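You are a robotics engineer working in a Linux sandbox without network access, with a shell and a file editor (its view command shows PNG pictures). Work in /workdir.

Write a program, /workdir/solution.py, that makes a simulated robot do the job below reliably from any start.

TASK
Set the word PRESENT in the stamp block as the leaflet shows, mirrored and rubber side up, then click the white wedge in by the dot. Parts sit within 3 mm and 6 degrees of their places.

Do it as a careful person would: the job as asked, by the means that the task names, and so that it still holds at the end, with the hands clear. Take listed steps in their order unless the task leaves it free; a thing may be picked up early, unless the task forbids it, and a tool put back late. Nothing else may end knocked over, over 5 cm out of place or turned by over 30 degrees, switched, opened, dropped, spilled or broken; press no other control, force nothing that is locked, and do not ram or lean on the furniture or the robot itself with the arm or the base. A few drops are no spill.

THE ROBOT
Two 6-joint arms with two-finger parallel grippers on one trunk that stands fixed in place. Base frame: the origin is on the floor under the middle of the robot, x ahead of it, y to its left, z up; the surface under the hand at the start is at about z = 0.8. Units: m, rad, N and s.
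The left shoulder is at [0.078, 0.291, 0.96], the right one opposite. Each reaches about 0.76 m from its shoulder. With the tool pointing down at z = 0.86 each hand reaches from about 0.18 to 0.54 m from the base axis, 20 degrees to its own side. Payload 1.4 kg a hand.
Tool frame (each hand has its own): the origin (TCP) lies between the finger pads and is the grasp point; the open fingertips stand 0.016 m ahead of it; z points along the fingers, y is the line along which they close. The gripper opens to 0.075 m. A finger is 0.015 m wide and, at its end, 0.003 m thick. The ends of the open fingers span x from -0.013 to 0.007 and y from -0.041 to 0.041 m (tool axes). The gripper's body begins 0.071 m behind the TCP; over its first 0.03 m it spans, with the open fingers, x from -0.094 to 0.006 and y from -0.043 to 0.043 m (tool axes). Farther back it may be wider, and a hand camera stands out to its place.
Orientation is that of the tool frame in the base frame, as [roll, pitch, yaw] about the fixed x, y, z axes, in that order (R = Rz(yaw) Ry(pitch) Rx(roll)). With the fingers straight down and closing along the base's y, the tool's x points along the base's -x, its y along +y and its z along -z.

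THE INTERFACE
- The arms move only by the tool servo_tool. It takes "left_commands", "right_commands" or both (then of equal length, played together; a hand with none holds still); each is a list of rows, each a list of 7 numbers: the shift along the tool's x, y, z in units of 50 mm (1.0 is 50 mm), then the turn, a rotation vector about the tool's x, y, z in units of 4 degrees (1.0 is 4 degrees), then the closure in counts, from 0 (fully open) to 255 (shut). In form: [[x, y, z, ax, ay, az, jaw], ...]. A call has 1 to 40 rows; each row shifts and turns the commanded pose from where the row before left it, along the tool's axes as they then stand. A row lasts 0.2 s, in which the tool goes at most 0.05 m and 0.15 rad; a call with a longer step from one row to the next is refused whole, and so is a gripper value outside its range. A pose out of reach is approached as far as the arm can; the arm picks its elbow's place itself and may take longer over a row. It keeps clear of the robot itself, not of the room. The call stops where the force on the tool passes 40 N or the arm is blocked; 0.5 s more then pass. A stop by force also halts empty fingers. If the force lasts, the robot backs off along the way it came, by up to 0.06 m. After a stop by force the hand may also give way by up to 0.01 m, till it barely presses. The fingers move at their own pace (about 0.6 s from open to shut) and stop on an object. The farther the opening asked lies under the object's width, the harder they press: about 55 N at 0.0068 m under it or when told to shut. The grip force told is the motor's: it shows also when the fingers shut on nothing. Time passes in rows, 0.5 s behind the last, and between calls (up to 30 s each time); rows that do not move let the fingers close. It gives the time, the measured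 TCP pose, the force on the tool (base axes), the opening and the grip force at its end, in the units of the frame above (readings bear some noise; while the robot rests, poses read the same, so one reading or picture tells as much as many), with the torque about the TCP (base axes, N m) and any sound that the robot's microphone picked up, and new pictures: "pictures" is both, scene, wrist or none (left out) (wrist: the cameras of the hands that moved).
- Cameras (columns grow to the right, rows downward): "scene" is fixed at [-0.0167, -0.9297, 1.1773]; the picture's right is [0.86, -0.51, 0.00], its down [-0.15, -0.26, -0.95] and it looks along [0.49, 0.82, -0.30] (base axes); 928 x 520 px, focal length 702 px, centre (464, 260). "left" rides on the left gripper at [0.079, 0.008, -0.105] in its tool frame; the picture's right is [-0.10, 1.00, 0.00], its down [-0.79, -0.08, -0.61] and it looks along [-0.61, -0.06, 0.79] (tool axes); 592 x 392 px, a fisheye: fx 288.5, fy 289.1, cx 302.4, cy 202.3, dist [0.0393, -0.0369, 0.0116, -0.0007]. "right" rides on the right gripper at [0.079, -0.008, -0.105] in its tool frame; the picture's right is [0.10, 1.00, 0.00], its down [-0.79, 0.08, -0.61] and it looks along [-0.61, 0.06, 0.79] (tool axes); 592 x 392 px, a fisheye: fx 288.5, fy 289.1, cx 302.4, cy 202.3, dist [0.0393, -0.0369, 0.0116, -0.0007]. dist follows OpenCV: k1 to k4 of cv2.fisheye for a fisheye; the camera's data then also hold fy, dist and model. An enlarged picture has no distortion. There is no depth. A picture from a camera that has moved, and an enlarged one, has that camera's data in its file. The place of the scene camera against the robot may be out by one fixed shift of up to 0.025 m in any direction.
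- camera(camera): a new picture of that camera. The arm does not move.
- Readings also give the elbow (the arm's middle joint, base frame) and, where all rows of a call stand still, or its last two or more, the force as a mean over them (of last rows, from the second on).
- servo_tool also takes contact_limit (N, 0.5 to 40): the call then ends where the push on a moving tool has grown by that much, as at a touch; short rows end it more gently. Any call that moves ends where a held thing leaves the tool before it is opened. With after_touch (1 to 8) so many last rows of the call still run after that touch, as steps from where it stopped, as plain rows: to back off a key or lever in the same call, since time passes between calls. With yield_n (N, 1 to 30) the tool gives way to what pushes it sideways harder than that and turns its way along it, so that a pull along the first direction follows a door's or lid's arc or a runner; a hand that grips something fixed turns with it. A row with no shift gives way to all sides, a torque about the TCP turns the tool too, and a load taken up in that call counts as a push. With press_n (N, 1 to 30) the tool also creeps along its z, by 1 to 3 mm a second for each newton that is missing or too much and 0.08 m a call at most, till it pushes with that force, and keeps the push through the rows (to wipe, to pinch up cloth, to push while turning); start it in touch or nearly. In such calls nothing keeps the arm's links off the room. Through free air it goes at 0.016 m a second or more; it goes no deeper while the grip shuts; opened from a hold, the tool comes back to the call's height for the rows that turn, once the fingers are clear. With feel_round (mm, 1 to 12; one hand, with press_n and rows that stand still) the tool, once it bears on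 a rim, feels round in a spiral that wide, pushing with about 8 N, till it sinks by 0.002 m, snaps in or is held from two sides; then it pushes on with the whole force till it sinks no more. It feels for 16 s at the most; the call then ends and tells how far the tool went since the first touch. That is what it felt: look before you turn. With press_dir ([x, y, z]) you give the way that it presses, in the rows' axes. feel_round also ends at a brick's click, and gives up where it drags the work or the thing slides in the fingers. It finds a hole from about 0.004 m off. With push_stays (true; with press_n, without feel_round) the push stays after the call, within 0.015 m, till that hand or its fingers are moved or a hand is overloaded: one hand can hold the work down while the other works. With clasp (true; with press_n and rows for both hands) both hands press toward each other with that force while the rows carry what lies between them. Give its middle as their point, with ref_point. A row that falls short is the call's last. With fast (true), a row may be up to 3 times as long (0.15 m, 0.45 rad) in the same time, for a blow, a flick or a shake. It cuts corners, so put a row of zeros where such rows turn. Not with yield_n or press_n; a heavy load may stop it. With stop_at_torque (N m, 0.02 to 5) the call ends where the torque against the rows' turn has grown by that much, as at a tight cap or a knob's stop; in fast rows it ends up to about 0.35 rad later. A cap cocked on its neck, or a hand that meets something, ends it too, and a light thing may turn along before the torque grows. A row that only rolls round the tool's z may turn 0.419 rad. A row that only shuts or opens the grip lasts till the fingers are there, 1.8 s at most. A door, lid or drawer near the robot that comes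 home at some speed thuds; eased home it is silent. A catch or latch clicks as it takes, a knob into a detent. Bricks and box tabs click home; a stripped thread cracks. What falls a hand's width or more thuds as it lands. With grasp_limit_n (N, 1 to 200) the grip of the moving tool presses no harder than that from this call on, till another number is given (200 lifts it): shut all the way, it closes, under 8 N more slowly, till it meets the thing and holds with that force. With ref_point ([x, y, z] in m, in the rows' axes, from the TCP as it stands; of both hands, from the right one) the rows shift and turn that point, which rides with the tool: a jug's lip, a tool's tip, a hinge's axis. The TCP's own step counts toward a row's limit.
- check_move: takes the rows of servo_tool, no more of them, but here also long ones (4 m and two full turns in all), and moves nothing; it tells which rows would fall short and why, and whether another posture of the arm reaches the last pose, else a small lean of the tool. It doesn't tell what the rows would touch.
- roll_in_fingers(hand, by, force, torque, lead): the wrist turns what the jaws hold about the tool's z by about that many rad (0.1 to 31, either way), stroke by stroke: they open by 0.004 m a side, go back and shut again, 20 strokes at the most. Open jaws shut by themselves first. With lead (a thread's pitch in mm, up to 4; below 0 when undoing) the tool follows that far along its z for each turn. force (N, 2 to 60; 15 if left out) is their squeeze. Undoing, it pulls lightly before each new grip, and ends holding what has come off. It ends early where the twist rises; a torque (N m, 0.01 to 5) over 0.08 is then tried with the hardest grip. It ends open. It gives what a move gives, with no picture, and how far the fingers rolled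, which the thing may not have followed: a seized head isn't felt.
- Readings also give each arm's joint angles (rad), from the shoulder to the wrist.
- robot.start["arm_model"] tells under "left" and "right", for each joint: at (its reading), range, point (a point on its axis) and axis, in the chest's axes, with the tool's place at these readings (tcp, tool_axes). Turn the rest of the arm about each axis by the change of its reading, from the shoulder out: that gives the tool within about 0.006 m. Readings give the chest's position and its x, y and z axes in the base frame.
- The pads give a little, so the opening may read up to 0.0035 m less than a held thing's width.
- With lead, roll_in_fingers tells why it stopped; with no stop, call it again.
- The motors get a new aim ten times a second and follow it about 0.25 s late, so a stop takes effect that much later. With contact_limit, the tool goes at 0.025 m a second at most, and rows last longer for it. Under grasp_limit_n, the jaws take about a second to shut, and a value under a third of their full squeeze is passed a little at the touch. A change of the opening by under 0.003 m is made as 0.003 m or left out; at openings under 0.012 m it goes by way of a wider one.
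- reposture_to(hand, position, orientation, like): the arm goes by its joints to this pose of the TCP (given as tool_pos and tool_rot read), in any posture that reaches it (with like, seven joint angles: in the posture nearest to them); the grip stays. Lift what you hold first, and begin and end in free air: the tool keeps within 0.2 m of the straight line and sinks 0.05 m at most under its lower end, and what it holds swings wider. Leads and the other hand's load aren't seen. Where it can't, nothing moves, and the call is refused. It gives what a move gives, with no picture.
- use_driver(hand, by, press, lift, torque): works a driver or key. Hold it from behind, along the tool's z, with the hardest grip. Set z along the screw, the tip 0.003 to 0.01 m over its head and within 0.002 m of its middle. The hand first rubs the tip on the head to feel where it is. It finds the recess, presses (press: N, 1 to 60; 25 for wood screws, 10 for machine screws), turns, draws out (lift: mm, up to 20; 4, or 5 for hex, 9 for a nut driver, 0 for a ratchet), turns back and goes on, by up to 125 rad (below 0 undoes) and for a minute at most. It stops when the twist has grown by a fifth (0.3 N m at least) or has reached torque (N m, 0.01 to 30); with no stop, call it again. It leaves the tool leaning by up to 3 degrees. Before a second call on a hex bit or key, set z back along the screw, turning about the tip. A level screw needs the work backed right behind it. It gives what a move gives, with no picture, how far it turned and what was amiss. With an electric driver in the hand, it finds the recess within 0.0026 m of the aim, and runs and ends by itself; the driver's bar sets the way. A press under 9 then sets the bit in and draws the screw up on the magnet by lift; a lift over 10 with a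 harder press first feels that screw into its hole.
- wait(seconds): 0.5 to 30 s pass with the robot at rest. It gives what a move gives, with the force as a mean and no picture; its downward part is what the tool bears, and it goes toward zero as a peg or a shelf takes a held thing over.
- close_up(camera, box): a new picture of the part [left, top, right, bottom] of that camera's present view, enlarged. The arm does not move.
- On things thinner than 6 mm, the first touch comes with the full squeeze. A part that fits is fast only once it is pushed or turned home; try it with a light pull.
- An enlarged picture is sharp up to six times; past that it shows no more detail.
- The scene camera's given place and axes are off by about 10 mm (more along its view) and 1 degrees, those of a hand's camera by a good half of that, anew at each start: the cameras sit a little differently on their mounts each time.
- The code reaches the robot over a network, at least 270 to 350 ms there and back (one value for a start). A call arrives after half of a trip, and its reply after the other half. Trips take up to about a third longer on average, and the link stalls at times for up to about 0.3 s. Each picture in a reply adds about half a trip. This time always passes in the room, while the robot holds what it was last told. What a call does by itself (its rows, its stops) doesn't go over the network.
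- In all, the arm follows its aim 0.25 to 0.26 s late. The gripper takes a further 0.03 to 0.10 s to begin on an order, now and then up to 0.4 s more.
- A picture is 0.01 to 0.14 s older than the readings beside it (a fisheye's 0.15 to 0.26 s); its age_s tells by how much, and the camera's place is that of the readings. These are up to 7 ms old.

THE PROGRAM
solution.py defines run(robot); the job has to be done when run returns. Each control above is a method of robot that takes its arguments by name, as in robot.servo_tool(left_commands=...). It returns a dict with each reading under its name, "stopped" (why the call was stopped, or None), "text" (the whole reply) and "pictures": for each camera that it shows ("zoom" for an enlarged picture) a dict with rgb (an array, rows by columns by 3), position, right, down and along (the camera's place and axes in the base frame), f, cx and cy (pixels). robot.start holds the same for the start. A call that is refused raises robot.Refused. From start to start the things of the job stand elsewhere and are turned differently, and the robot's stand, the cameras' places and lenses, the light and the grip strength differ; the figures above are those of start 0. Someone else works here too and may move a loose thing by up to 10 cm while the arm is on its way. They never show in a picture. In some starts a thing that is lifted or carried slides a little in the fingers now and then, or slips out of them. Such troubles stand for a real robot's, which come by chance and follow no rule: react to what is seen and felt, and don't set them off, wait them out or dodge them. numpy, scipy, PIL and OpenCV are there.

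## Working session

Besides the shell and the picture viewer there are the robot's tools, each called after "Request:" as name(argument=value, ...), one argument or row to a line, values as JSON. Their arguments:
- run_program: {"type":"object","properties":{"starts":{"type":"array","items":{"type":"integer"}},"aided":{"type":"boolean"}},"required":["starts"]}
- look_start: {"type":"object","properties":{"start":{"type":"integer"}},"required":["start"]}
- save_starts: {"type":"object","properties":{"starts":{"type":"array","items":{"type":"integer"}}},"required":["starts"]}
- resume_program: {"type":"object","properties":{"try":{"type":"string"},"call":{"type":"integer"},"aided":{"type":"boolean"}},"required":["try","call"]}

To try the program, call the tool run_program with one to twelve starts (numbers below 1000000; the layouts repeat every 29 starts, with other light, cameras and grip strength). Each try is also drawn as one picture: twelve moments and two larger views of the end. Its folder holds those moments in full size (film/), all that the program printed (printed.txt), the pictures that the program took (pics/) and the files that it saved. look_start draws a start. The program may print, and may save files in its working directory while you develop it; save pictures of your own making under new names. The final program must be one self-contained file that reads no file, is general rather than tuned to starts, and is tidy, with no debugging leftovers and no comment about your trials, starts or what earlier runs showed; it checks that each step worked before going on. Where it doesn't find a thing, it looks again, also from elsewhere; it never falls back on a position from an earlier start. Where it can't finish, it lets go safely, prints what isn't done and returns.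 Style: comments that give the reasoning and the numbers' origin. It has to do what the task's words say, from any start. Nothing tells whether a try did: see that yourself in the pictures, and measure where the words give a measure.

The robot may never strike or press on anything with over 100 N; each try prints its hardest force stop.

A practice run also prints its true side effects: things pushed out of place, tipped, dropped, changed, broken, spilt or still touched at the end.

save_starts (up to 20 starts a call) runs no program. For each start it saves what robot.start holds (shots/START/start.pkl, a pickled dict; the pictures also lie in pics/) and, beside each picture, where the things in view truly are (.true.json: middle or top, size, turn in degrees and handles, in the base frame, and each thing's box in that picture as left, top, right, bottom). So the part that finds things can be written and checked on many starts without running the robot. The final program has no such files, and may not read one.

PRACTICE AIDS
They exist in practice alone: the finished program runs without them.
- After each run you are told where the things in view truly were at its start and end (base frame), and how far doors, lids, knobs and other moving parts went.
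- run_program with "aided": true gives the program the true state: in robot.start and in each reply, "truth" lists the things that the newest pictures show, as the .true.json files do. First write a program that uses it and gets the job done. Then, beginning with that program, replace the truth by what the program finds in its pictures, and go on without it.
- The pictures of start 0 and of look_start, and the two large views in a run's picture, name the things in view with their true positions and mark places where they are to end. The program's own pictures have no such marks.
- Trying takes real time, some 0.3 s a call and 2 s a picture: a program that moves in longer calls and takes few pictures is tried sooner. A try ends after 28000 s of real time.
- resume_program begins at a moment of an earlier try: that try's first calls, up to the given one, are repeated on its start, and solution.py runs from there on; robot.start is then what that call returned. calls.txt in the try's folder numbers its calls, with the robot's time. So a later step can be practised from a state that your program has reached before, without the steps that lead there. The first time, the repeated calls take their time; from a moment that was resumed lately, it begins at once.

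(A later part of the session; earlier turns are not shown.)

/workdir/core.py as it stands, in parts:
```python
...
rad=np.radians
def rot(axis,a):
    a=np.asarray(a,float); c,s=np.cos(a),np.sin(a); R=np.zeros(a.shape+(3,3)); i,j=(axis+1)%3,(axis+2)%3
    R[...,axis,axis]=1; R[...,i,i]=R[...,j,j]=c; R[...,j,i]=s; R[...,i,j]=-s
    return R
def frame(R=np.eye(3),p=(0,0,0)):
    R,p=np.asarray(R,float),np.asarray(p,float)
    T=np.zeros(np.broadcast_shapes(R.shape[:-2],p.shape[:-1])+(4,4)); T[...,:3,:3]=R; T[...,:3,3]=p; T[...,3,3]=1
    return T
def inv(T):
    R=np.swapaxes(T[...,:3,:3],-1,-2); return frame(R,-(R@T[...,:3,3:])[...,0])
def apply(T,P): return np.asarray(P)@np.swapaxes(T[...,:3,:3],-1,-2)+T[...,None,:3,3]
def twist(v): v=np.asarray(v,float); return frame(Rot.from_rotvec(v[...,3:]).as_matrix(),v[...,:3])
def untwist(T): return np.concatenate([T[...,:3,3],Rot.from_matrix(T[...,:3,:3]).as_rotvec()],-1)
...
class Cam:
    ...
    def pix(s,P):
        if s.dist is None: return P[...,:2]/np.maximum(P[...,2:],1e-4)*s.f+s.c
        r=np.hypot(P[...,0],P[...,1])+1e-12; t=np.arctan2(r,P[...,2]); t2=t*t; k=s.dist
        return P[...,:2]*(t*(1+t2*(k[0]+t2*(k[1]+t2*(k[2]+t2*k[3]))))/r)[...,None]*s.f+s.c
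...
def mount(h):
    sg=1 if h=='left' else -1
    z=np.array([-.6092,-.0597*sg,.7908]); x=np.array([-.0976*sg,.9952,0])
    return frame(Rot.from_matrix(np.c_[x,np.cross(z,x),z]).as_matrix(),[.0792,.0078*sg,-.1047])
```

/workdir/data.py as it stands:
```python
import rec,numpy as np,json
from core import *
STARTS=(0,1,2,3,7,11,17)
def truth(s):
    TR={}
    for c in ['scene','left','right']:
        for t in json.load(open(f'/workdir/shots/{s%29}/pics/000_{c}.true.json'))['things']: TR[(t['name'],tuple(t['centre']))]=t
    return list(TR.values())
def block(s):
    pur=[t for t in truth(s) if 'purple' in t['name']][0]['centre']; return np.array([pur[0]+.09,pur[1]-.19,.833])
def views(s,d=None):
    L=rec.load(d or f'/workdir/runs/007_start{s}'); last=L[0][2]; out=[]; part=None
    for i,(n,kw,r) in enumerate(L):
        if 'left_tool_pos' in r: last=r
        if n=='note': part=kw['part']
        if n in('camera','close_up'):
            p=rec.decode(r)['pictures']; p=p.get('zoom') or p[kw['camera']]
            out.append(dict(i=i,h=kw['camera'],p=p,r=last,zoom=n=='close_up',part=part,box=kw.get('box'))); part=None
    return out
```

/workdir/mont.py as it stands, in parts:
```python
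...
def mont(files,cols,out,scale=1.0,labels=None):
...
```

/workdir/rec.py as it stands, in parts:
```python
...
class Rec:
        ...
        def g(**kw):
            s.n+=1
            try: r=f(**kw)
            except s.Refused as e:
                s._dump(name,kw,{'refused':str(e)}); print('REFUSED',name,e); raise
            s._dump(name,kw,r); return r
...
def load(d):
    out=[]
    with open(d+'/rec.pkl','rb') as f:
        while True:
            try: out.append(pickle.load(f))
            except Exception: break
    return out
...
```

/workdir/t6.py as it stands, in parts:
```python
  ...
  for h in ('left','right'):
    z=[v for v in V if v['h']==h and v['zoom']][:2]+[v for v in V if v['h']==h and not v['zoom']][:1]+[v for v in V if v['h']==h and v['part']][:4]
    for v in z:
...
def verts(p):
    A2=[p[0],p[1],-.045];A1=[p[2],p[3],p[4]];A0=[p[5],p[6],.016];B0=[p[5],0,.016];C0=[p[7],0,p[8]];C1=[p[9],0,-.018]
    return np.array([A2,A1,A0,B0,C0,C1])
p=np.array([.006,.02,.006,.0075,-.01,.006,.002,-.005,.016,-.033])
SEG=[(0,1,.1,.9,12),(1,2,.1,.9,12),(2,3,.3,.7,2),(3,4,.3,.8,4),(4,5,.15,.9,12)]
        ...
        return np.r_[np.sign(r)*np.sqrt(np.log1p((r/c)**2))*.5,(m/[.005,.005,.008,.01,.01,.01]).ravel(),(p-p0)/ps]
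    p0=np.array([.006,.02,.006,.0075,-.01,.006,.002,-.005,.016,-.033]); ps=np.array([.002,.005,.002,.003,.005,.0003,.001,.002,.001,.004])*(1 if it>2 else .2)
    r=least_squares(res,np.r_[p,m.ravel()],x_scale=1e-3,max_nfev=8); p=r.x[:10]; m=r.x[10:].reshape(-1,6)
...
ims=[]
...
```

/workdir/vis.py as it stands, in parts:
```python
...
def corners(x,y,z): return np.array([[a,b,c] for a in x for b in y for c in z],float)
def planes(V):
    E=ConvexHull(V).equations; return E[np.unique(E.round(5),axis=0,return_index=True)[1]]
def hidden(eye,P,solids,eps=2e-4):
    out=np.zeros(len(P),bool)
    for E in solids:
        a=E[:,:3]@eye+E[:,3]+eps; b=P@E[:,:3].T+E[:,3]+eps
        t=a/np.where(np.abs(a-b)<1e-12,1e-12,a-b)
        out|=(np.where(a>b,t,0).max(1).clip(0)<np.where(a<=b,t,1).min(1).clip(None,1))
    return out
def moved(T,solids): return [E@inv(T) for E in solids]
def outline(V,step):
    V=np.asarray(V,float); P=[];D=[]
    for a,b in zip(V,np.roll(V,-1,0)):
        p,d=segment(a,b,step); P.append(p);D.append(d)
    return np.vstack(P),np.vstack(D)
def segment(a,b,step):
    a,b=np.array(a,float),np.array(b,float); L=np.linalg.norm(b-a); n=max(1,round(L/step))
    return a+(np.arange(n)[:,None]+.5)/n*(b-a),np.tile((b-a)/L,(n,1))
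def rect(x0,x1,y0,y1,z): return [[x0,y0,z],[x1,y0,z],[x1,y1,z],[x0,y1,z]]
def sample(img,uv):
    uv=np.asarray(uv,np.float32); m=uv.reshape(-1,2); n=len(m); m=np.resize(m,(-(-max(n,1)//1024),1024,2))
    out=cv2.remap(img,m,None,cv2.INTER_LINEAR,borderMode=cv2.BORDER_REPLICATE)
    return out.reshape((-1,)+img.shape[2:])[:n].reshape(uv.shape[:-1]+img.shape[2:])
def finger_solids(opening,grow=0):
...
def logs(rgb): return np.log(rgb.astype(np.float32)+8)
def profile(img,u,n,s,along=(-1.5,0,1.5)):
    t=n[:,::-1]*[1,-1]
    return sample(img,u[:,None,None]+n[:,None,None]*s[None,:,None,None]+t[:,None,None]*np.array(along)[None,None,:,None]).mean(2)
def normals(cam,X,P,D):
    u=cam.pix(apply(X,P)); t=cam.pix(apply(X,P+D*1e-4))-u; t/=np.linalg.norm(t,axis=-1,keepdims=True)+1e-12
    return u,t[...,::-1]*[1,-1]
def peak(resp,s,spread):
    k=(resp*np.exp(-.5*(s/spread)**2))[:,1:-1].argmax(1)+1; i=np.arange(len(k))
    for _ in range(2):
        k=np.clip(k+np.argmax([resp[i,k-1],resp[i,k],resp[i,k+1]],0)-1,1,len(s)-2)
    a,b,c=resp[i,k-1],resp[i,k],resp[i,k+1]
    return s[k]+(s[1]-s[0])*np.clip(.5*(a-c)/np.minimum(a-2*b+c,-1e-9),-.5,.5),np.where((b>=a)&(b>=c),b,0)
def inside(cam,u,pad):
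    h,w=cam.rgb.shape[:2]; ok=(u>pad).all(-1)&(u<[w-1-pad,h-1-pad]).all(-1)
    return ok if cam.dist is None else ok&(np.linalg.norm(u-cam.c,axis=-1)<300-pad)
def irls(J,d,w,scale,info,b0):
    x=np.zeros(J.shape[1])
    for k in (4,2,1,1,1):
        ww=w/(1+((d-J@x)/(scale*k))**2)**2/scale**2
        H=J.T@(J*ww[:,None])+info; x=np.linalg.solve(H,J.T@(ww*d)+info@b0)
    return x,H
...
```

View /workdir/m1.png

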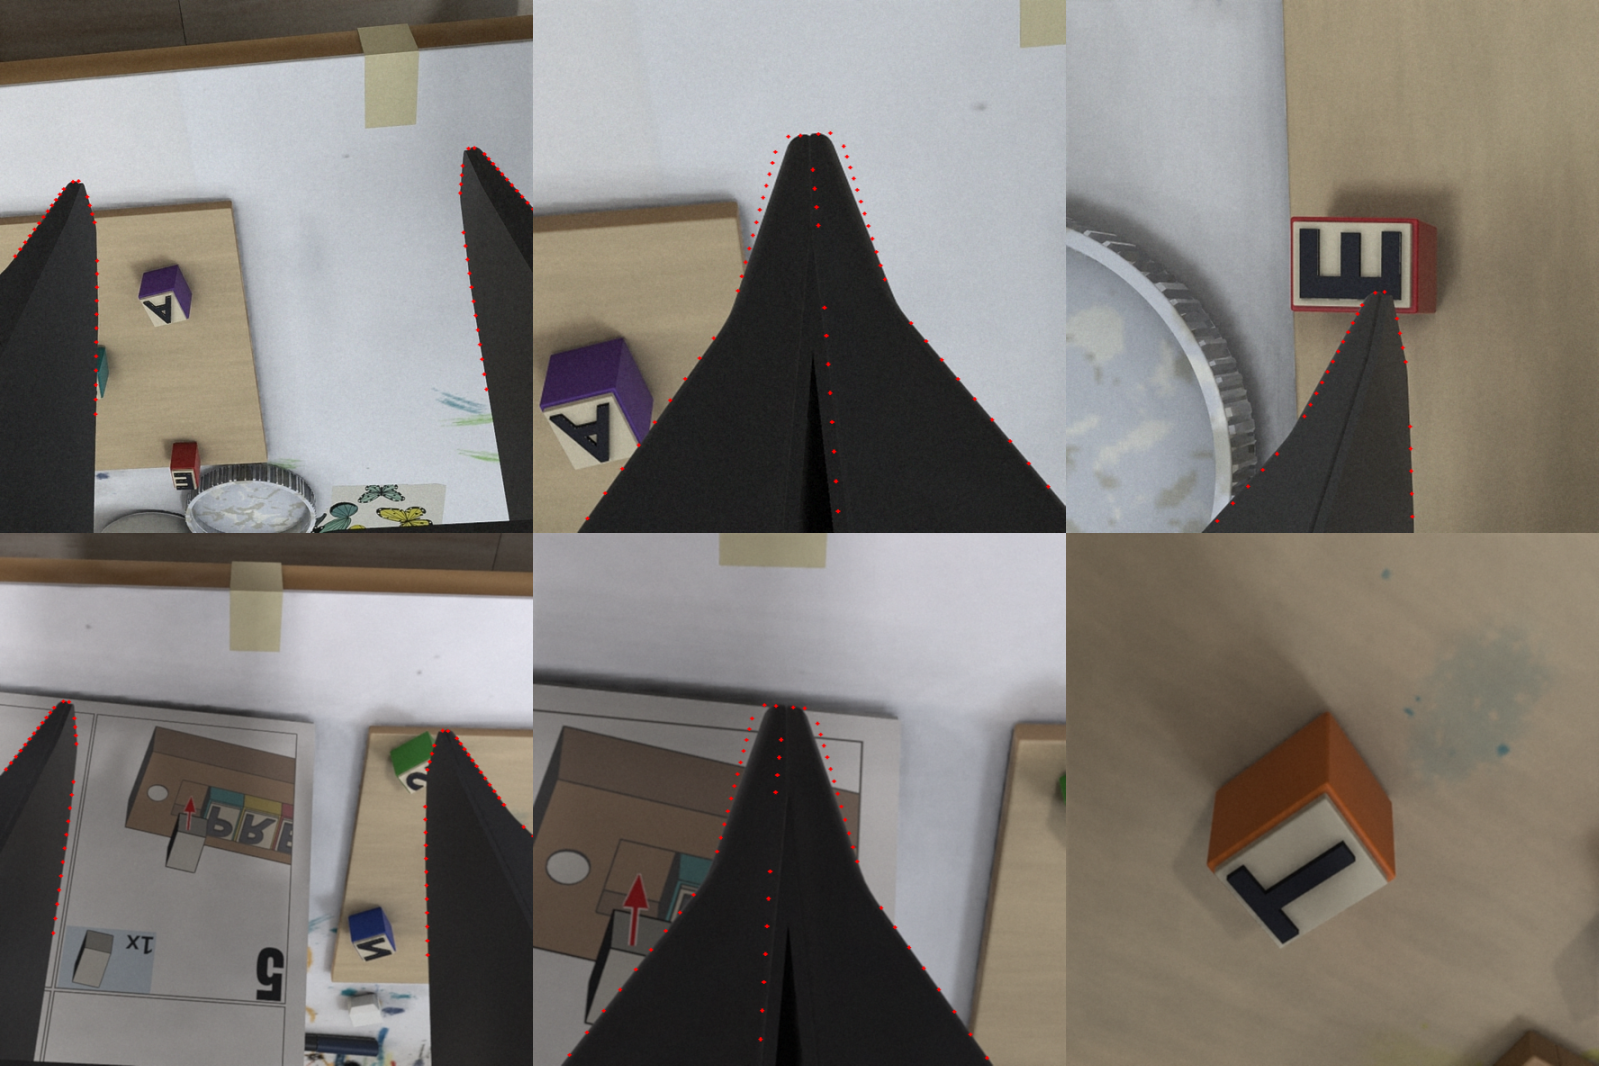

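```bash
cd /workdir
sed -e "s/if v\['h'\]==h and v\['zoom'\]\]\[:2\]/if v['h']==h and v['zoom']][:1]/" -e "s/^    return np.array(\[A2,A1,A0,B0,C0,C1\])/    B0[1]=C0[1]=C1[1]=p[10]\n    return np.array([A2,A1,A0,B0,C0,C1])/" -e "s/x\[:10\]/x[:11]/g; s/x\[10:\]/x[11:]/g; s/-.005,.016,-.033\])/-.005,.016,-.033,0])/g; s/.001,.004\])\*/.001,.004,.001])*/; s/m1.png/m3.png/" t6.py > t6b.py; (python3 t6b.py > t6b.txt 2>&1 &) ; cat > t7.py <<'E'
from data import *; from vis import *; from mont import mont; import pickle,json,glob
fits=pickle.load(open('fits.pkl','rb')); ims=[];lab=[]
for s in range(29):
    e=[t for t in truth(s) if 'leaflet' in t['name']]
    if e: print(s,(np.array(e[0]['centre'])-block(s)).round(3),e[0]['yaw'],e[0]['size'],end=' | ')
for s in (0,11,17):
    e=[t for t in truth(s) if 'leaflet' in t['name']][0]; E=frame(rot(2,rad(e['yaw']+90)),e['centre'])
    V={v['i']:v for v in views(s)}
    for f in [f for f in fits if f['s']==s and f['h']=='right'][0:2]+[f for f in fits if f['s']==s and f['h']=='left'][1:2]:
        cam=Cam(V[f['i']]['p']); X=f['X']@inv(f['F'])@E; im=cam.rgb[:,:,::-1].copy()
        P=np.vstack([outline(rect(-.0965,.0965,-.21,.21,z),.01)[0] for z in (-.1325,.1325)])
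        for u in cam.pix(apply(X,P)): cv2.circle(im,tuple(int(a*16) for a in u),20,(0,0,255),-1,cv2.LINE_AA,4)
        ims.append(im);lab.append(f"{s} {f['i']}")
mont(ims,3,'m1.png',1,lab)
E
python3 t7.py
```

```text
0 [-0.026 -0.501  0.1  ] -98.0 [0.42, 0.193, 0.265] | 1 [-0.021 -0.507  0.1  ] -92.0 [0.42, 0.193, 0.265] | 3 [-0.074 -0.496  0.1  ] -90.0 [0.42, 0.193, 0.265] | 5 [-0.018 -0.477  0.1  ] -88.0 [0.42, 0.193, 0.265] | 6 [-0.054 -0.483  0.1  ] -95.0 [0.42, 0.193, 0.265] | 7 [-0.043 -0.519  0.1  ] -90.0 [0.42, 0.193, 0.265] | 9 [-0.037 -0.525  0.1  ] -88.0 [0.42, 0.193, 0.265] | 10 [-0.057 -0.521  0.1  ] -85.0 [0.42, 0.193, 0.265] | 11 [-0.061 -0.476  0.1  ] -95.0 [0.42, 0.193, 0.265] | 12 [-0.028 -0.494  0.1  ] -97.0 [0.42, 0.193, 0.265] | 13 [-0.045 -0.458  0.1  ] -90.0 [0.42, 0.193, 0.265] | 14 [ 0.003 -0.468  0.1  ] -89.0 [0.42, 0.193, 0.265] | 15 [-0.061 -0.482  0.1  ] -86.0 [0.42, 0.193, 0.265] | 16 [-0.031 -0.514  0.1  ] -91.0 [0.42, 0.193, 0.265] | 18 [-0.012 -0.463  0.1  ] -93.0 [0.42, 0.193, 0.265] | 19 [-0.015 -0.509  0.1  ] -93.0 [0.42, 0.193, 0.265] | 20 [-0.054 -0.513  0.1  ] -93.0 [0.42, 0.193, 0.265] | 21 [-0.053 -0.491  0.1  ] -81.0 [0.42, 0.193, 0.265] | 22 [-0.008 -0.49   0.1  ] -86.0 [0.42, 0.193, 0.265] | 23 [-0.023 -0.488  0.1  ] -91.0 [0.42, 0.193, 0.265] | 24 [-0.03  -0.476  0.1  ] -99.0 [0.42, 0.193, 0.265] | 25 [-0.013 -0.48   0.1  ] -88.0 [0.42, 0.193, 0.265] | 26 [-0.027 -0.48   0.1  ] -84.0 [0.42, 0.193, 0.265] | 27 [-0.003 -0.488  0.1  ] -88.0 [0.42, 0.193, 0.265] | 28 [-0.089 -0.512  0.1  ] -89.0 [0.42, 0.193, 0.265] | Traceback (most recent call last):
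  File "/workdir/t7.py", line 7, in <module>
    e=[t for t in truth(s) if 'leaflet' in t['name']][0]; E=frame(rot(2,rad(e['yaw']+90)),e['centre'])
      ~~~~~~~~~~~~~~~~~~~~~~~~~~~~~~~~~~~~~~~~~~~~~~~^^^
IndexError: list index out of range
```

```bash
cd /workdir; sed -i 's/for s in (0,11,17):/for s in (0,11,1):/; s/^for s in range(29):/for s in range(0):/' t7.py; python3 t7.py
```

```text
(no output)
```

View /workdir/m1.png

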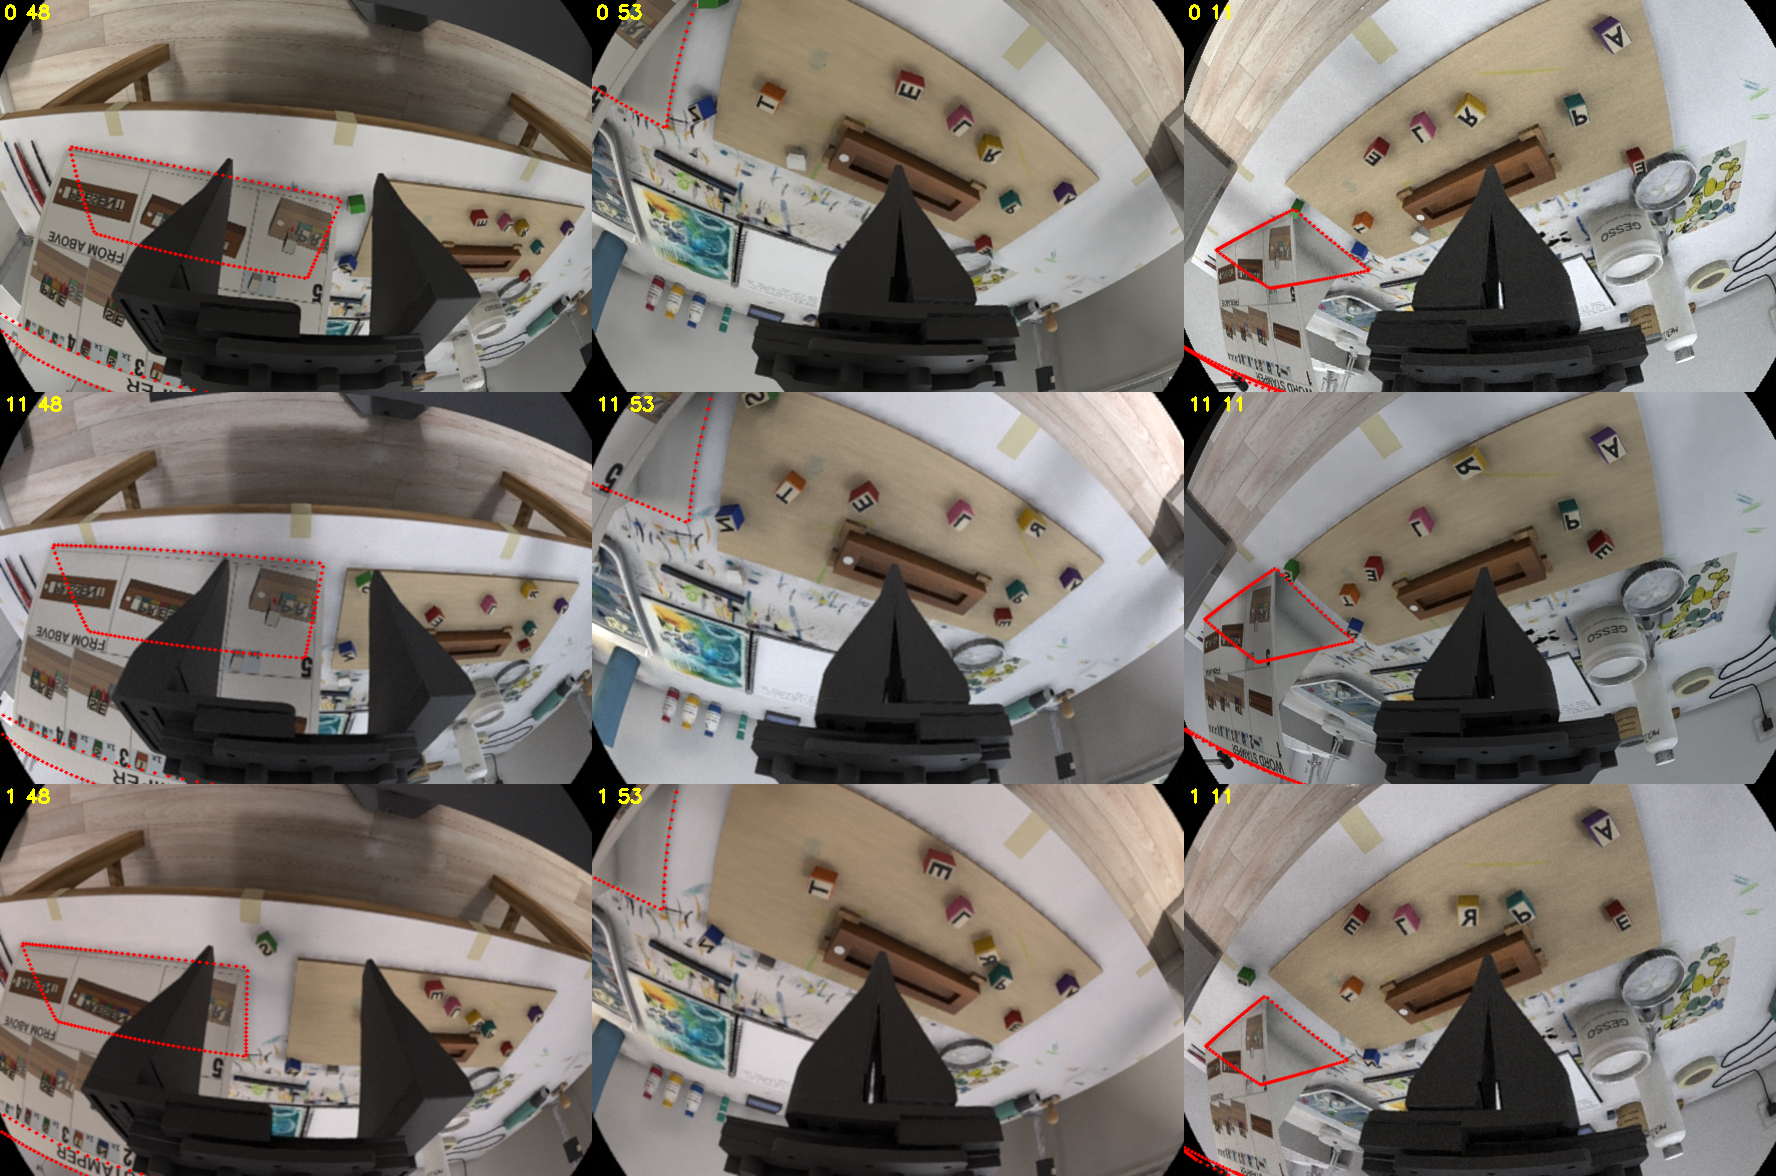

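```bash
cd /workdir; cat > t8.py <<'E'
from data import *; from vis import *; from mont import mont; import pickle,json,glob
fits=pickle.load(open('fits.pkl','rb')); W=[]
for s in (0,11,1,3,7):
    e=[t for t in truth(s) if 'leaflet' in t['name']][0]; E=frame(rot(2,rad(e['yaw']+90)),np.r_[e['centre'][:2],.8])
    V={v['i']:v for v in views(s)}
    for f in [f for f in fits if f['s']==s and f['h']=='right'][0:1]+[f for f in fits if f['s']==s and f['h']=='left'][1:2]:
        W.append((Cam(V[f['i']]['p']),f['X']@inv(f['F'])@E,f['h'],f['r'][f['h']+'_opening']))
def rectify(w,lean,x0):
    cam,X,h,o=w; v,u=np.mgrid[.32:-.01:-.001,.22:-.22:-.001]
    P=np.stack([x0+v*np.sin(rad(lean)),u,.002+v*np.cos(rad(lean))],-1).reshape(-1,3); C=apply(X,P); uv=cam.pix(C)
    im=sample(cam.rgb,uv).reshape(u.shape+(3,)); ok=inside(cam,uv,3).reshape(u.shape)&(im.max(2)>50)
    return im,ok
best=[]
for lean in range(16,42,2):
  for x0 in (-.098,-.095,-.092):
    R=[rectify(w,lean,x0) for w in W]; A=np.array([np.where(ok,np.log((im[...,0]+8.)/(im[...,2]+8.)),np.nan) for im,ok in R])[:,30:310,20:420]
    A-=np.nanmedian(A,(1,2),keepdims=True); best.append((np.nanmean(np.abs(A-np.nanmedian(A,0))),lean,x0))
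print(sorted(best)[:6]); _,lean,x0=min(best)
mont([rectify(w,lean,x0)[0][:,:,::-1] for w in W[:6]],3,'m1.png',1.2)
E
python3 t8.py 2>&1 | tail -3; cat t6b.txt | tail -18
```

```text
/workdir/t8.py:17: RuntimeWarning: All-NaN slice encountered
  A-=np.nanmedian(A,(1,2),keepdims=True); best.append((np.nanmean(np.abs(A-np.nanmedian(A,0))),lean,x0))
[(np.float64(0.022642062802325877), 30, -0.098), (np.float64(0.02431109999603421), 30, -0.095), (np.float64(0.025075177277822665), 28, -0.092), (np.float64(0.025437474160851493), 28, -0.095), (np.float64(0.027214636523050804), 32, -0.098), (np.float64(0.02896113637294212), 26, -0.092)]
```

View /workdir/m1.png

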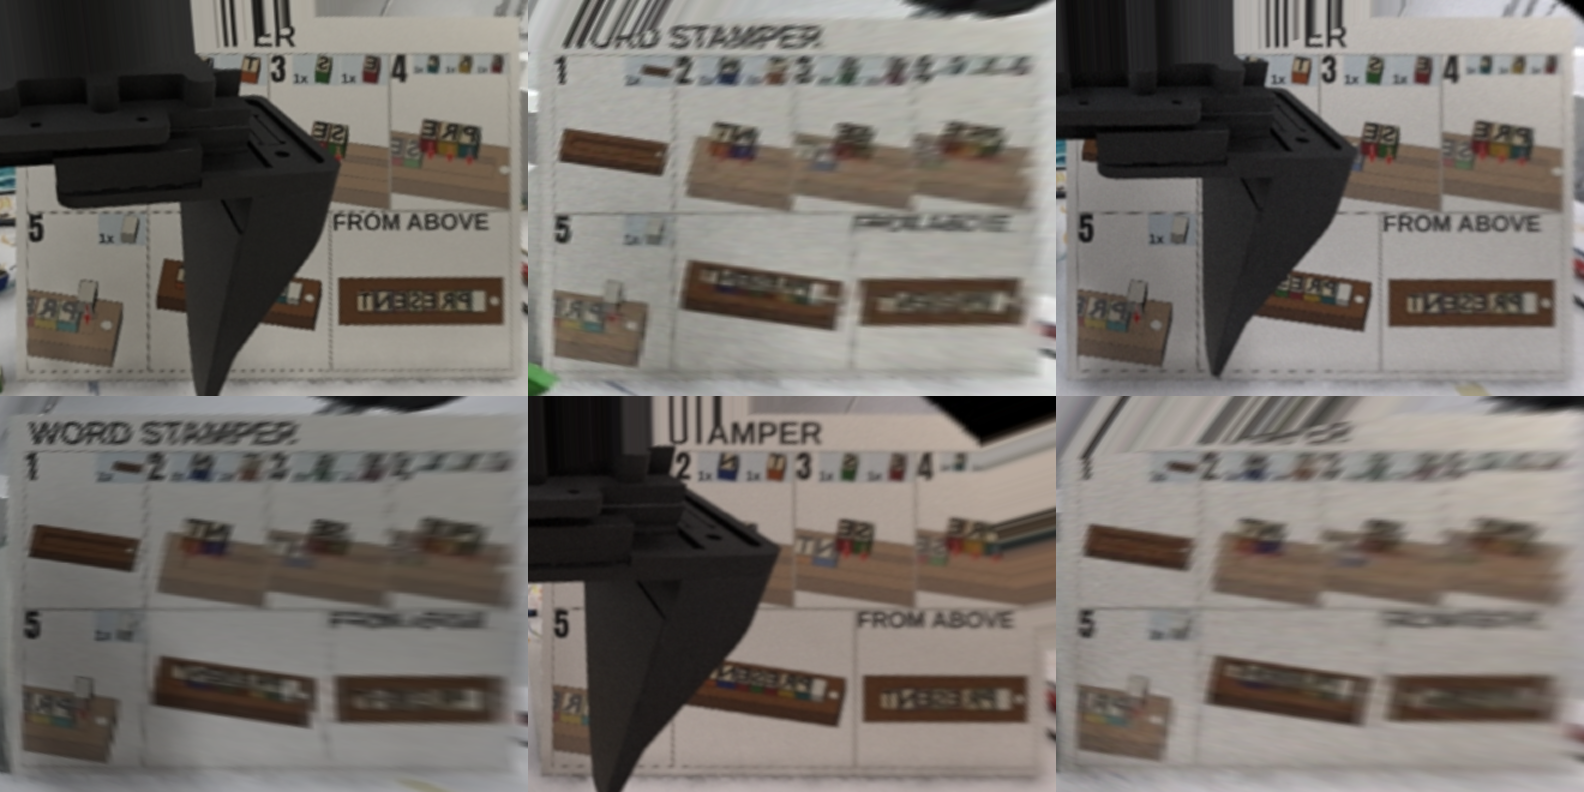

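```bash
cd /workdir
cat > t2.py <<'E'
from data import *; from mont import mont
ims=[];lab=[]
for s in STARTS:
  for v in views(s):
    if v['part'] and (v['part']['tilt'] or 'green' in v['part']['name'] or 'blue' in v['part']['name']): ims.append(v['p']['rgb'][110:482,110:482,::-1]); lab.append(f"{s} {v['i']} {v['part']['name'][:6]} {v['part']['tilt']}")
print(len(ims)); mont(ims[:28],7,'m1.png',.7,lab)
E
python3 t2.py; cat t6b.txt
```

```text
18
```

View /workdir/m1.png

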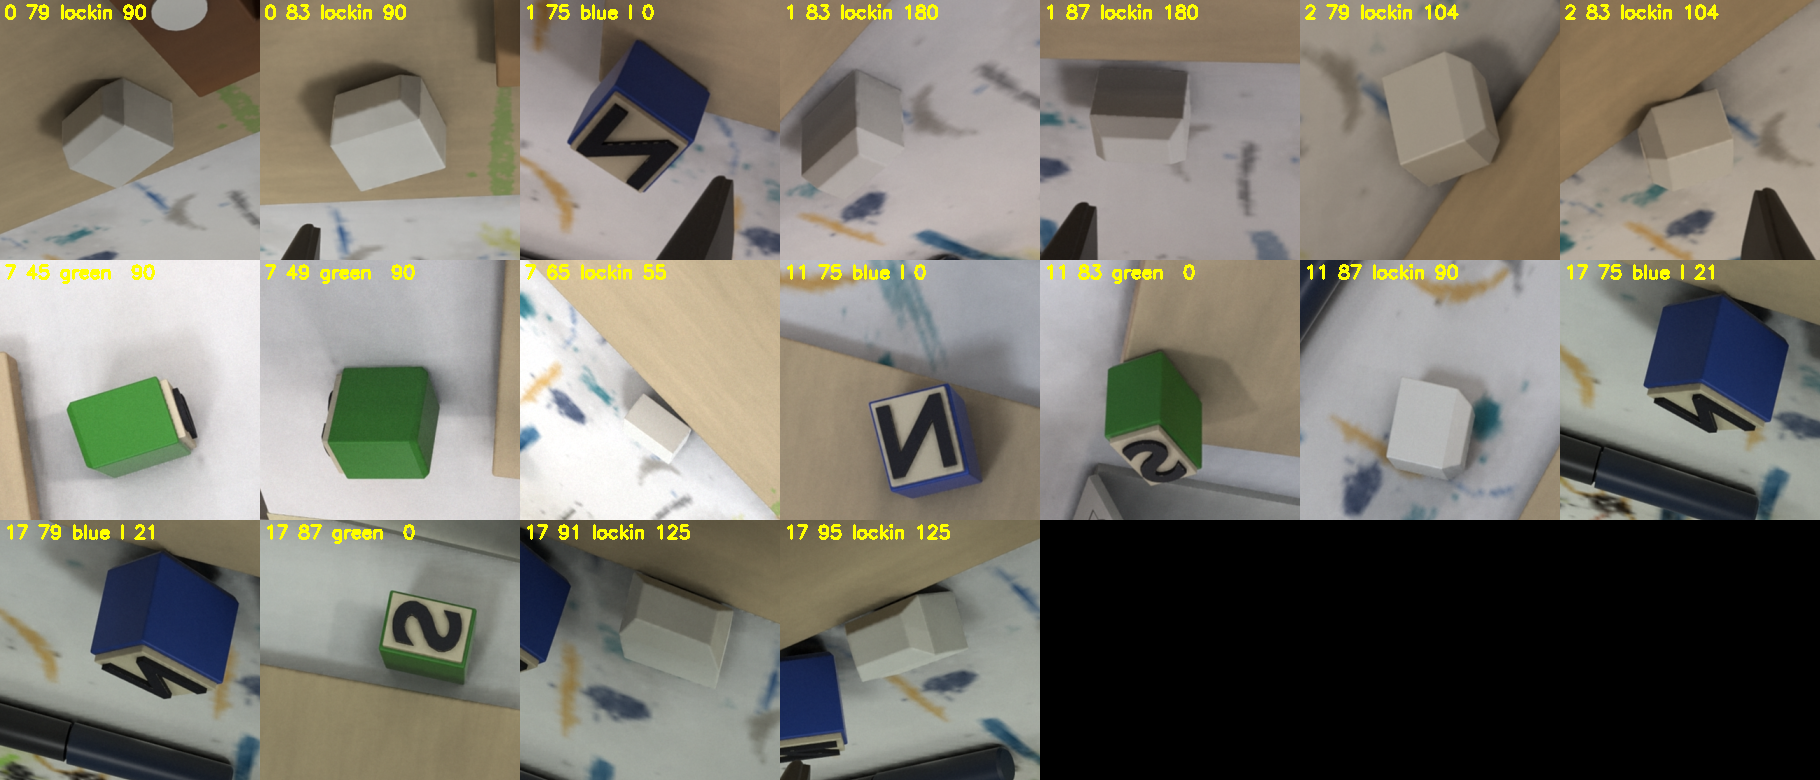

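```bash
cd /workdir; cat t6b.txt; cat > t9.py <<'E'
from data import *; from vis import *; from mont import mont; import pickle
fits=pickle.load(open('fits.pkl','rb')); F={(f['s'],f['i']):f for f in fits}
def model(w):
    a,b=w/2,.011
    parts=[('top',outline(rect(-a+.0002,a-.0002,-b+.0002,b-.0002,.0088),.002)),('foot',outline(rect(-a,a,-b,b,-.0108),.002)),('plate',outline(rect(-a+.001,a-.001,-b+.001,b-.001,.0105),.002))]+[('side',segment((x,y,-.0108),(x,y,.009),.002)) for x in (a,-a) for y in (b,-b)]
    P=np.vstack([p[1][0] for p in parts]); D=np.vstack([p[1][1] for p in parts]); K=np.concatenate([[p[0]]*len(p[1][0]) for p in parts])
    return P,D,K,[planes(corners((-a+.0002,a-.0002),(-b+.0002,b-.0002),(-.012,.0088))),planes(corners((-a+.001,a-.001),(-b+.001,b-.001),(0,.0105)))]
tops={};ims=[];acc={};out=[]
for s in STARTS:
  for v in views(s):
    t=v['part']
    if not t or t['tilt'] or 'wedge' in t['name']: continue
    f=F[s,v['i']-2]; cam=Cam(v['p']); X=X0=f['X']@inv(f['F'])@frame(rot(2,rad(t['yaw'])),t['centre']); P,D,K,S=model(t['size'][0]); h=v['h']
    hand=moved(inv(mount(h)),finger_solids(f['r'][h+'_opening'],.005)); I=np.sqrt(cv2.GaussianBlur(cam.rgb,(0,0),1.2).astype(np.float32)+4)
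    L=logs(cv2.GaussianBlur(cam.rgb,(0,0),1.2)); L-=L.mean(2,keepdims=True)
    for reach in (14,10,6,4,3,3):
        u,n=normals(cam,X,P,D); ok=~hidden(inv(X)[:3,3],P,S)&~hidden(np.zeros(3),apply(X,P),hand)&inside(cam,u,4)
        q=np.arange(-reach-1,reach+1.1,.5); pr=profile(I,u[ok],n[ok],q); resp=np.linalg.norm(pr[:,2:]-pr[:,:-2],axis=-1); d,st=peak(resp,q[1:-1],reach*.7)
        J=np.einsum('kij,ij->ik',cam.pix(apply(X@STEPS,P[ok]))-u[ok],n[ok])*1e5
        x,H=irls(J,d,np.clip(st/.3,0,1)**2*.3,reach/3,np.diag(1/np.array([.002,.002,.001,.006,.006,.02])**2),untwist(inv(X)@X0)); X=X@twist(x)
    r=d-J@x; p=P[ok]; ow=np.where(np.abs(p[:,:2])>[t['size'][0]/2-.00101,.00999],np.sign(p[:,:2]),0)
    a=np.einsum('ij,ij->i',cam.pix(apply(X,p+np.c_[ow,0*r]*1e-4))-cam.pix(apply(X,p)),n[ok])*10; b=J[:,2]*1e-3
    for row in zip(K[ok],a,b,r): acc.setdefault(row[0],[]).append(row[1:])
    out.append((s,v['i'],X))
    yy,xx=np.mgrid[.012:-.012:-.00005,-.012:.012:.00005]; Q=np.stack([xx,yy,0*xx+.012],-1).reshape(-1,3)
    e=inv(X)[:3,3]
    if not hidden(np.zeros(3),apply(X,Q[::997]),hand).any(): tops.setdefault(t['name'].split()[0],[]).append((e[2]/np.linalg.norm(e),sample(cam.rgb,cam.pix(apply(X,Q))).reshape(480,480,3)))
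from scipy.optimize import least_squares
for k,v in acc.items():
    v=np.array(v); s=least_squares(lambda x:v[:,:2]@x-v[:,2],[0,0],loss='cauchy',f_scale=1); print(k,len(v),'out %.2f up %.2f'%tuple(s.x),'mad %.2f'%np.median(np.abs(s.fun)))
pickle.dump(tops,open('tops.pkl','wb')); lab=[]
for k,v in tops.items():
    if k in('pink','purple'): continue
    v.sort(key=lambda a:-a[0])
    for a in v[:3]: ims.append(a[1][:,:,::-1]); lab.append('%s %.2f'%(k,a[0]))
mont(ims,6,'m1.png',.6,lab)
E
python3 t9.py
```

```text
0 1548 0.427 [  6.12  20.76   5.87   7.14 -10.36   6.     2.01  -5.1   16.02 -32.69  -0.01]
1 1570 0.314 [  6.15  20.74   5.82   7.05 -10.54   6.     2.02  -5.1   16.02 -32.68  -0.01]
2 1560 0.292 [  6.15  20.76   5.79   7.04 -10.72   6.     2.03  -5.17  16.03 -32.51  -0.03]
3 1861 0.25 [  7.43  20.11   6.92   6.7  -11.73   5.96   2.46  -6.25  16.27 -31.46  -0.13]
4 2344 0.207 [  7.53  20.46   6.52   7.57 -11.68   5.96   3.01  -6.63  16.31 -31.44   0.37]
5 2322 0.158 [  7.63  20.34   6.55   7.58 -11.72   5.96   3.03  -6.73  16.28 -31.39   0.39]
6 2323 0.126 [  7.62  20.33   6.49   7.61 -11.74   5.97   3.01  -6.67  16.28 -31.42   0.36]
7 2308 0.105 [  7.44  20.52   6.47   7.63 -11.73   5.97   3.    -6.64  16.32 -31.49   0.36]
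8 2314 0.105 [  7.64  20.33   6.48   7.62 -11.73   5.97   3.    -6.67  16.36 -31.52   0.38]
(0, 'left') [-2.4  2.8 -0.  -0.4 -2.9 -2.2]
(0, 'right') [ -2.1   2.5  -5.2  -5.9   4.6 -13.6]
(1, 'left') [-1.6 -0.3  4.2  4.1  2.2 -1.7]
(1, 'right') [  1.6   3.6 -25.6  -6.   -7.4 -19. ]
(2, 'left') [ 3.2 -5.3  2.6  5.   4.9  1.7]
(2, 'right') [-0.8  1.6  6.9 -5.   4.6 -4. ]
(3, 'left') [  3.    2.6   5.9  11.2   8.5 -11.2]
(3, 'right') [  0.6  -2.8   8.5  -8.2   0.4 -12.1]
(7, 'left') [-0.3 -3.6 -5.9  1.2  0.1  9.3]
(7, 'right') [ 5.3 -4.3  2.6 -7.4 -0.6 -0.9]
(11, 'left') [ -0.6  -0.6 -12.2   3.    7.7  -3.7]
(11, 'right') [ 0.3 -0.  -5.9  0.7  1.3  5.6]
(17, 'left') [  0.4  -1.1   6.9  16.4 -11.   19.9]
(17, 'right') [-3.8  2.   6.8 -0.7 10.1 -7.5]
[ 0.1988 -0.2204 -0.7437  0.5854  1.6089 -2.8126] [2.3685 2.7976 9.1459 6.8689 5.6896 9.6973]
top 1449 out 0.07 up -0.10 mad 0.86
foot 958 out -0.02 up -0.05 mad 0.35
plate 1544 out 0.06 up 0.09 mad 0.60
side 1439 out -0.08 up -0.06 mad 0.45
```

View /workdir/m1.png

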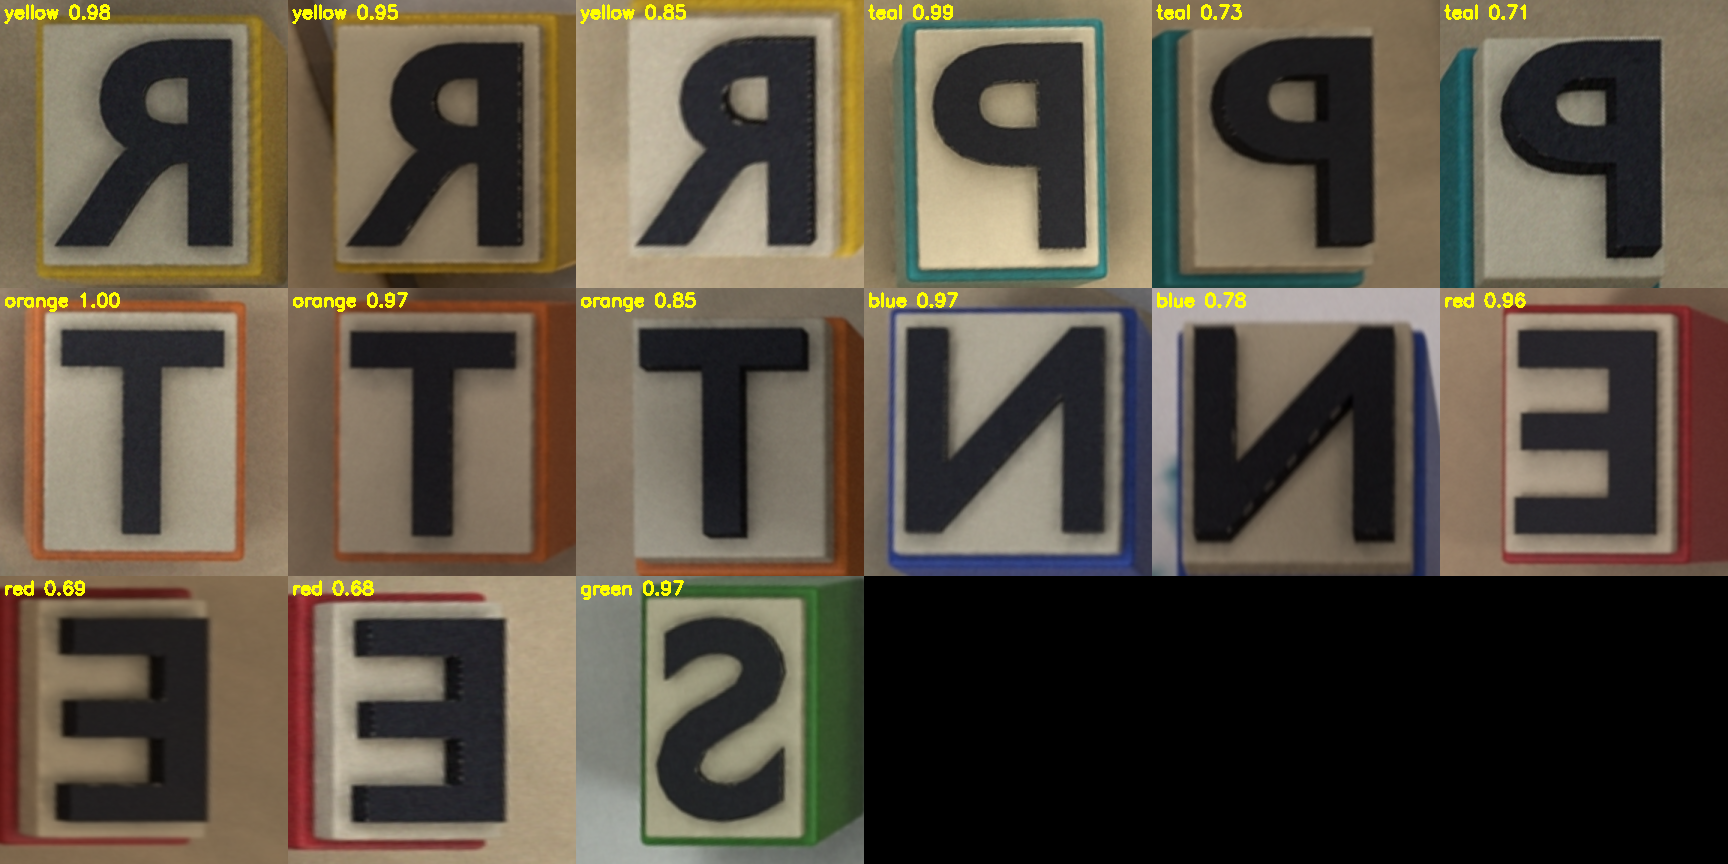

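```bash
cd /workdir; cat > t10.py <<'E'
import pickle,cv2,numpy as np
tops=pickle.load(open('tops.pkl','rb'))
for k,v in tops.items():
    if k in('pink','purple'): continue
    im=max(v,key=lambda a:a[0])[1]; g=cv2.GaussianBlur(im.max(2),(0,0),2); c=g[100:380,130:350]; th=np.percentile(c,15)*.6+.4*np.percentile(c,90)
    m=(g<th).astype(np.uint8); n,L,st,_=cv2.connectedComponentsWithStats(m); i=np.bincount(L[100:380,150:330].ravel())[1:].argmax()+1
    x,y,w,h=st[i,:4]; C,_=cv2.findContours((L==i).astype(np.uint8),cv2.RETR_LIST,cv2.CHAIN_APPROX_NONE)
    print(k,'size',w*.05,h*.05,'centre',(x+w/2-240)*.05,-(y+h/2-240)*.05)
    for c in C:
        p=cv2.approxPolyDP(c,4.5,True)[:,0]; print('  ',' '.join('%d,%d'%(round((a-x-w/2+.5)*.5),round(-(b-y-h/2+.5)*.5)) for a,b in p))
E
python3 t10.py; python3 - <<'E'
import sys; sys.path.insert(0,'/workdir')
from data import *
for s in range(29):
    B=block(s); print(s,[(t['name'][:3],((np.array(t['centre'])-B)*1e3).round().astype(int).tolist(),t['yaw'],t['tilt']) for t in truth(s) if 'wedge' in t['name'] or ('letter' in t['name'] and t['tilt'])])
E
```

```text
yellow size 14.75 17.3 centre 0.025 0.1
   34,53 36,18 24,16 6,22 1,34 4,45 14,52
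   72,86 4,84 -13,78 -26,67 -35,51 -36,26 -32,13 -17,-6 -73,-86 -30,-85 6,-34 26,-19 36,-22 37,-85 72,-85
teal size 12.8 17.2 centre 0.1 -0.15000000000000002
   20,49 23,24 20,17 -7,16 -16,19 -22,27 -23,40 -18,48 6,52
   -42,75 -54,64 -63,45 -62,17 -54,2 -41,-9 -22,-15 20,-19 24,-32 25,-84 63,-84 61,85 -2,85 -24,82
orange size 13.600000000000001 17.1 centre -0.1 -0.0
   -66,85 -67,56 -24,54 -17,49 -18,-82 -14,-85 13,-85 17,52 67,55 67,83
blue size 16.95 17.3 centre -0.17500000000000002 0.15000000000000002
   81,86 54,85 -42,-18 -46,-11 -48,83 -55,86 -82,84 -84,-78 -82,-85 -52,-84 44,19 48,-4 47,-83 56,-86 82,-84 84,64
red size 11.950000000000001 17.150000000000002 centre 0.225 -0.025
   -55,84 -56,54 16,53 18,43 18,24 14,17 -54,15 -54,-14 16,-16 18,-39 14,-54 -58,-55 -60,-83 57,-85 59,82 49,85
green size 10.75 17.1 centre 0.07500000000000001 0.05
   -9,85 -32,80 -46,71 -46,34 -21,50 -10,54 12,51 16,46 16,38 10,29 -26,7 -45,-10 -54,-40 -48,-58 -34,-75 -18,-83 4,-85 30,-80 52,-66 52,-24 31,-43 12,-53 -10,-51 -17,-38 -10,-25 28,-1 45,14 54,42 51,55 34,76 16,83
0 [('blu', [29, -245, -17], 43.0, 21), ('gre', [-95, -258, -22], 17.0, 90), ('loc', [44, -121, -17], -162.0, 90)]
1 [('loc', [92, -145, -23], -2.0, 180)]
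2 [('blu', [-45, -258, -22], -10.0, 90), ('loc', [84, -146, -20], -2.0, 104)]
3 [('red', [-163, -46, -22], 105.0, 90), ('gre', [-119, -253, -26], -44.0, 90), ('loc', [56, -91, -17], -63.0, 90)]
4 [('loc', [54, -100, -17], 180.0, 90)]
5 [('loc', [55, -88, -17], -75.0, 90)]
6 [('loc', [17, -152, -17], -32.0, 90)]
7 [('blu', [-23, -252, -23], -102.0, 90), ('gre', [-162, -209, -22], -78.0, 90), ('loc', [89, -150, -24], 12.0, 55)]
8 [('gre', [-139, -251, -26], 18.0, 90), ('loc', [84, -114, -21], -14.0, 90)]
9 [('loc', [7, -130, -17], 4.0, 90)]
10 [('gre', [-121, -259, -22], 18.0, 90), ('loc', [11, -130, -17], -130.0, 90)]
11 [('loc', [108, -203, -26], -29.0, 90)]
12 [('yel', [-163, 73, -24], -15.0, 90), ('loc', [63, -114, -17], -38.0, 90)]
13 [('loc', [58, -106, -17], 122.0, 90)]
14 [('loc', [-19, -126, -17], 104.0, 90)]
15 [('blu', [103, -148, -22], -79.0, 90), ('loc', [30, -132, -14], -86.0, 0)]
16 [('loc', [66, -167, -17], -168.0, 90)]
17 [('blu', [90, -205, -17], 139.0, 21), ('loc', [84, -165, -21], -1.0, 125)]
18 [('loc', [70, -99, -17], -15.0, 90)]
19 [('blu', [35, -251, -23], -31.0, 90), ('loc', [58, -140, -17], -139.0, 90)]
20 [('blu', [85, -258, -22], 20.0, 90), ('gre', [-74, -256, -26], -46.0, 90), ('loc', [51, -105, -17], -13.0, 90)]
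21 [('red', [-156, -40, -25], -170.0, 90), ('loc', [83, -129, -21], 6.0, 90)]
22 [('red', [52, 260, -22], -173.0, 90), ('loc', [39, -156, -17], 50.0, 90)]
23 [('loc', [6, -147, -17], 175.0, 90)]
24 [('gre', [-163, -208, -22], -75.0, 90), ('loc', [13, -116, -17], 103.0, 90)]
25 [('blu', [40, -251, -23], 100.0, 90), ('loc', [5, -124, -17], -166.0, 90)]
26 [('loc', [88, -56, -22], 12.0, 85)]
27 [('loc', [8, -116, -17], 146.0, 90)]
28 [('loc', [44, -150, -17], 42.0, 90)]
```

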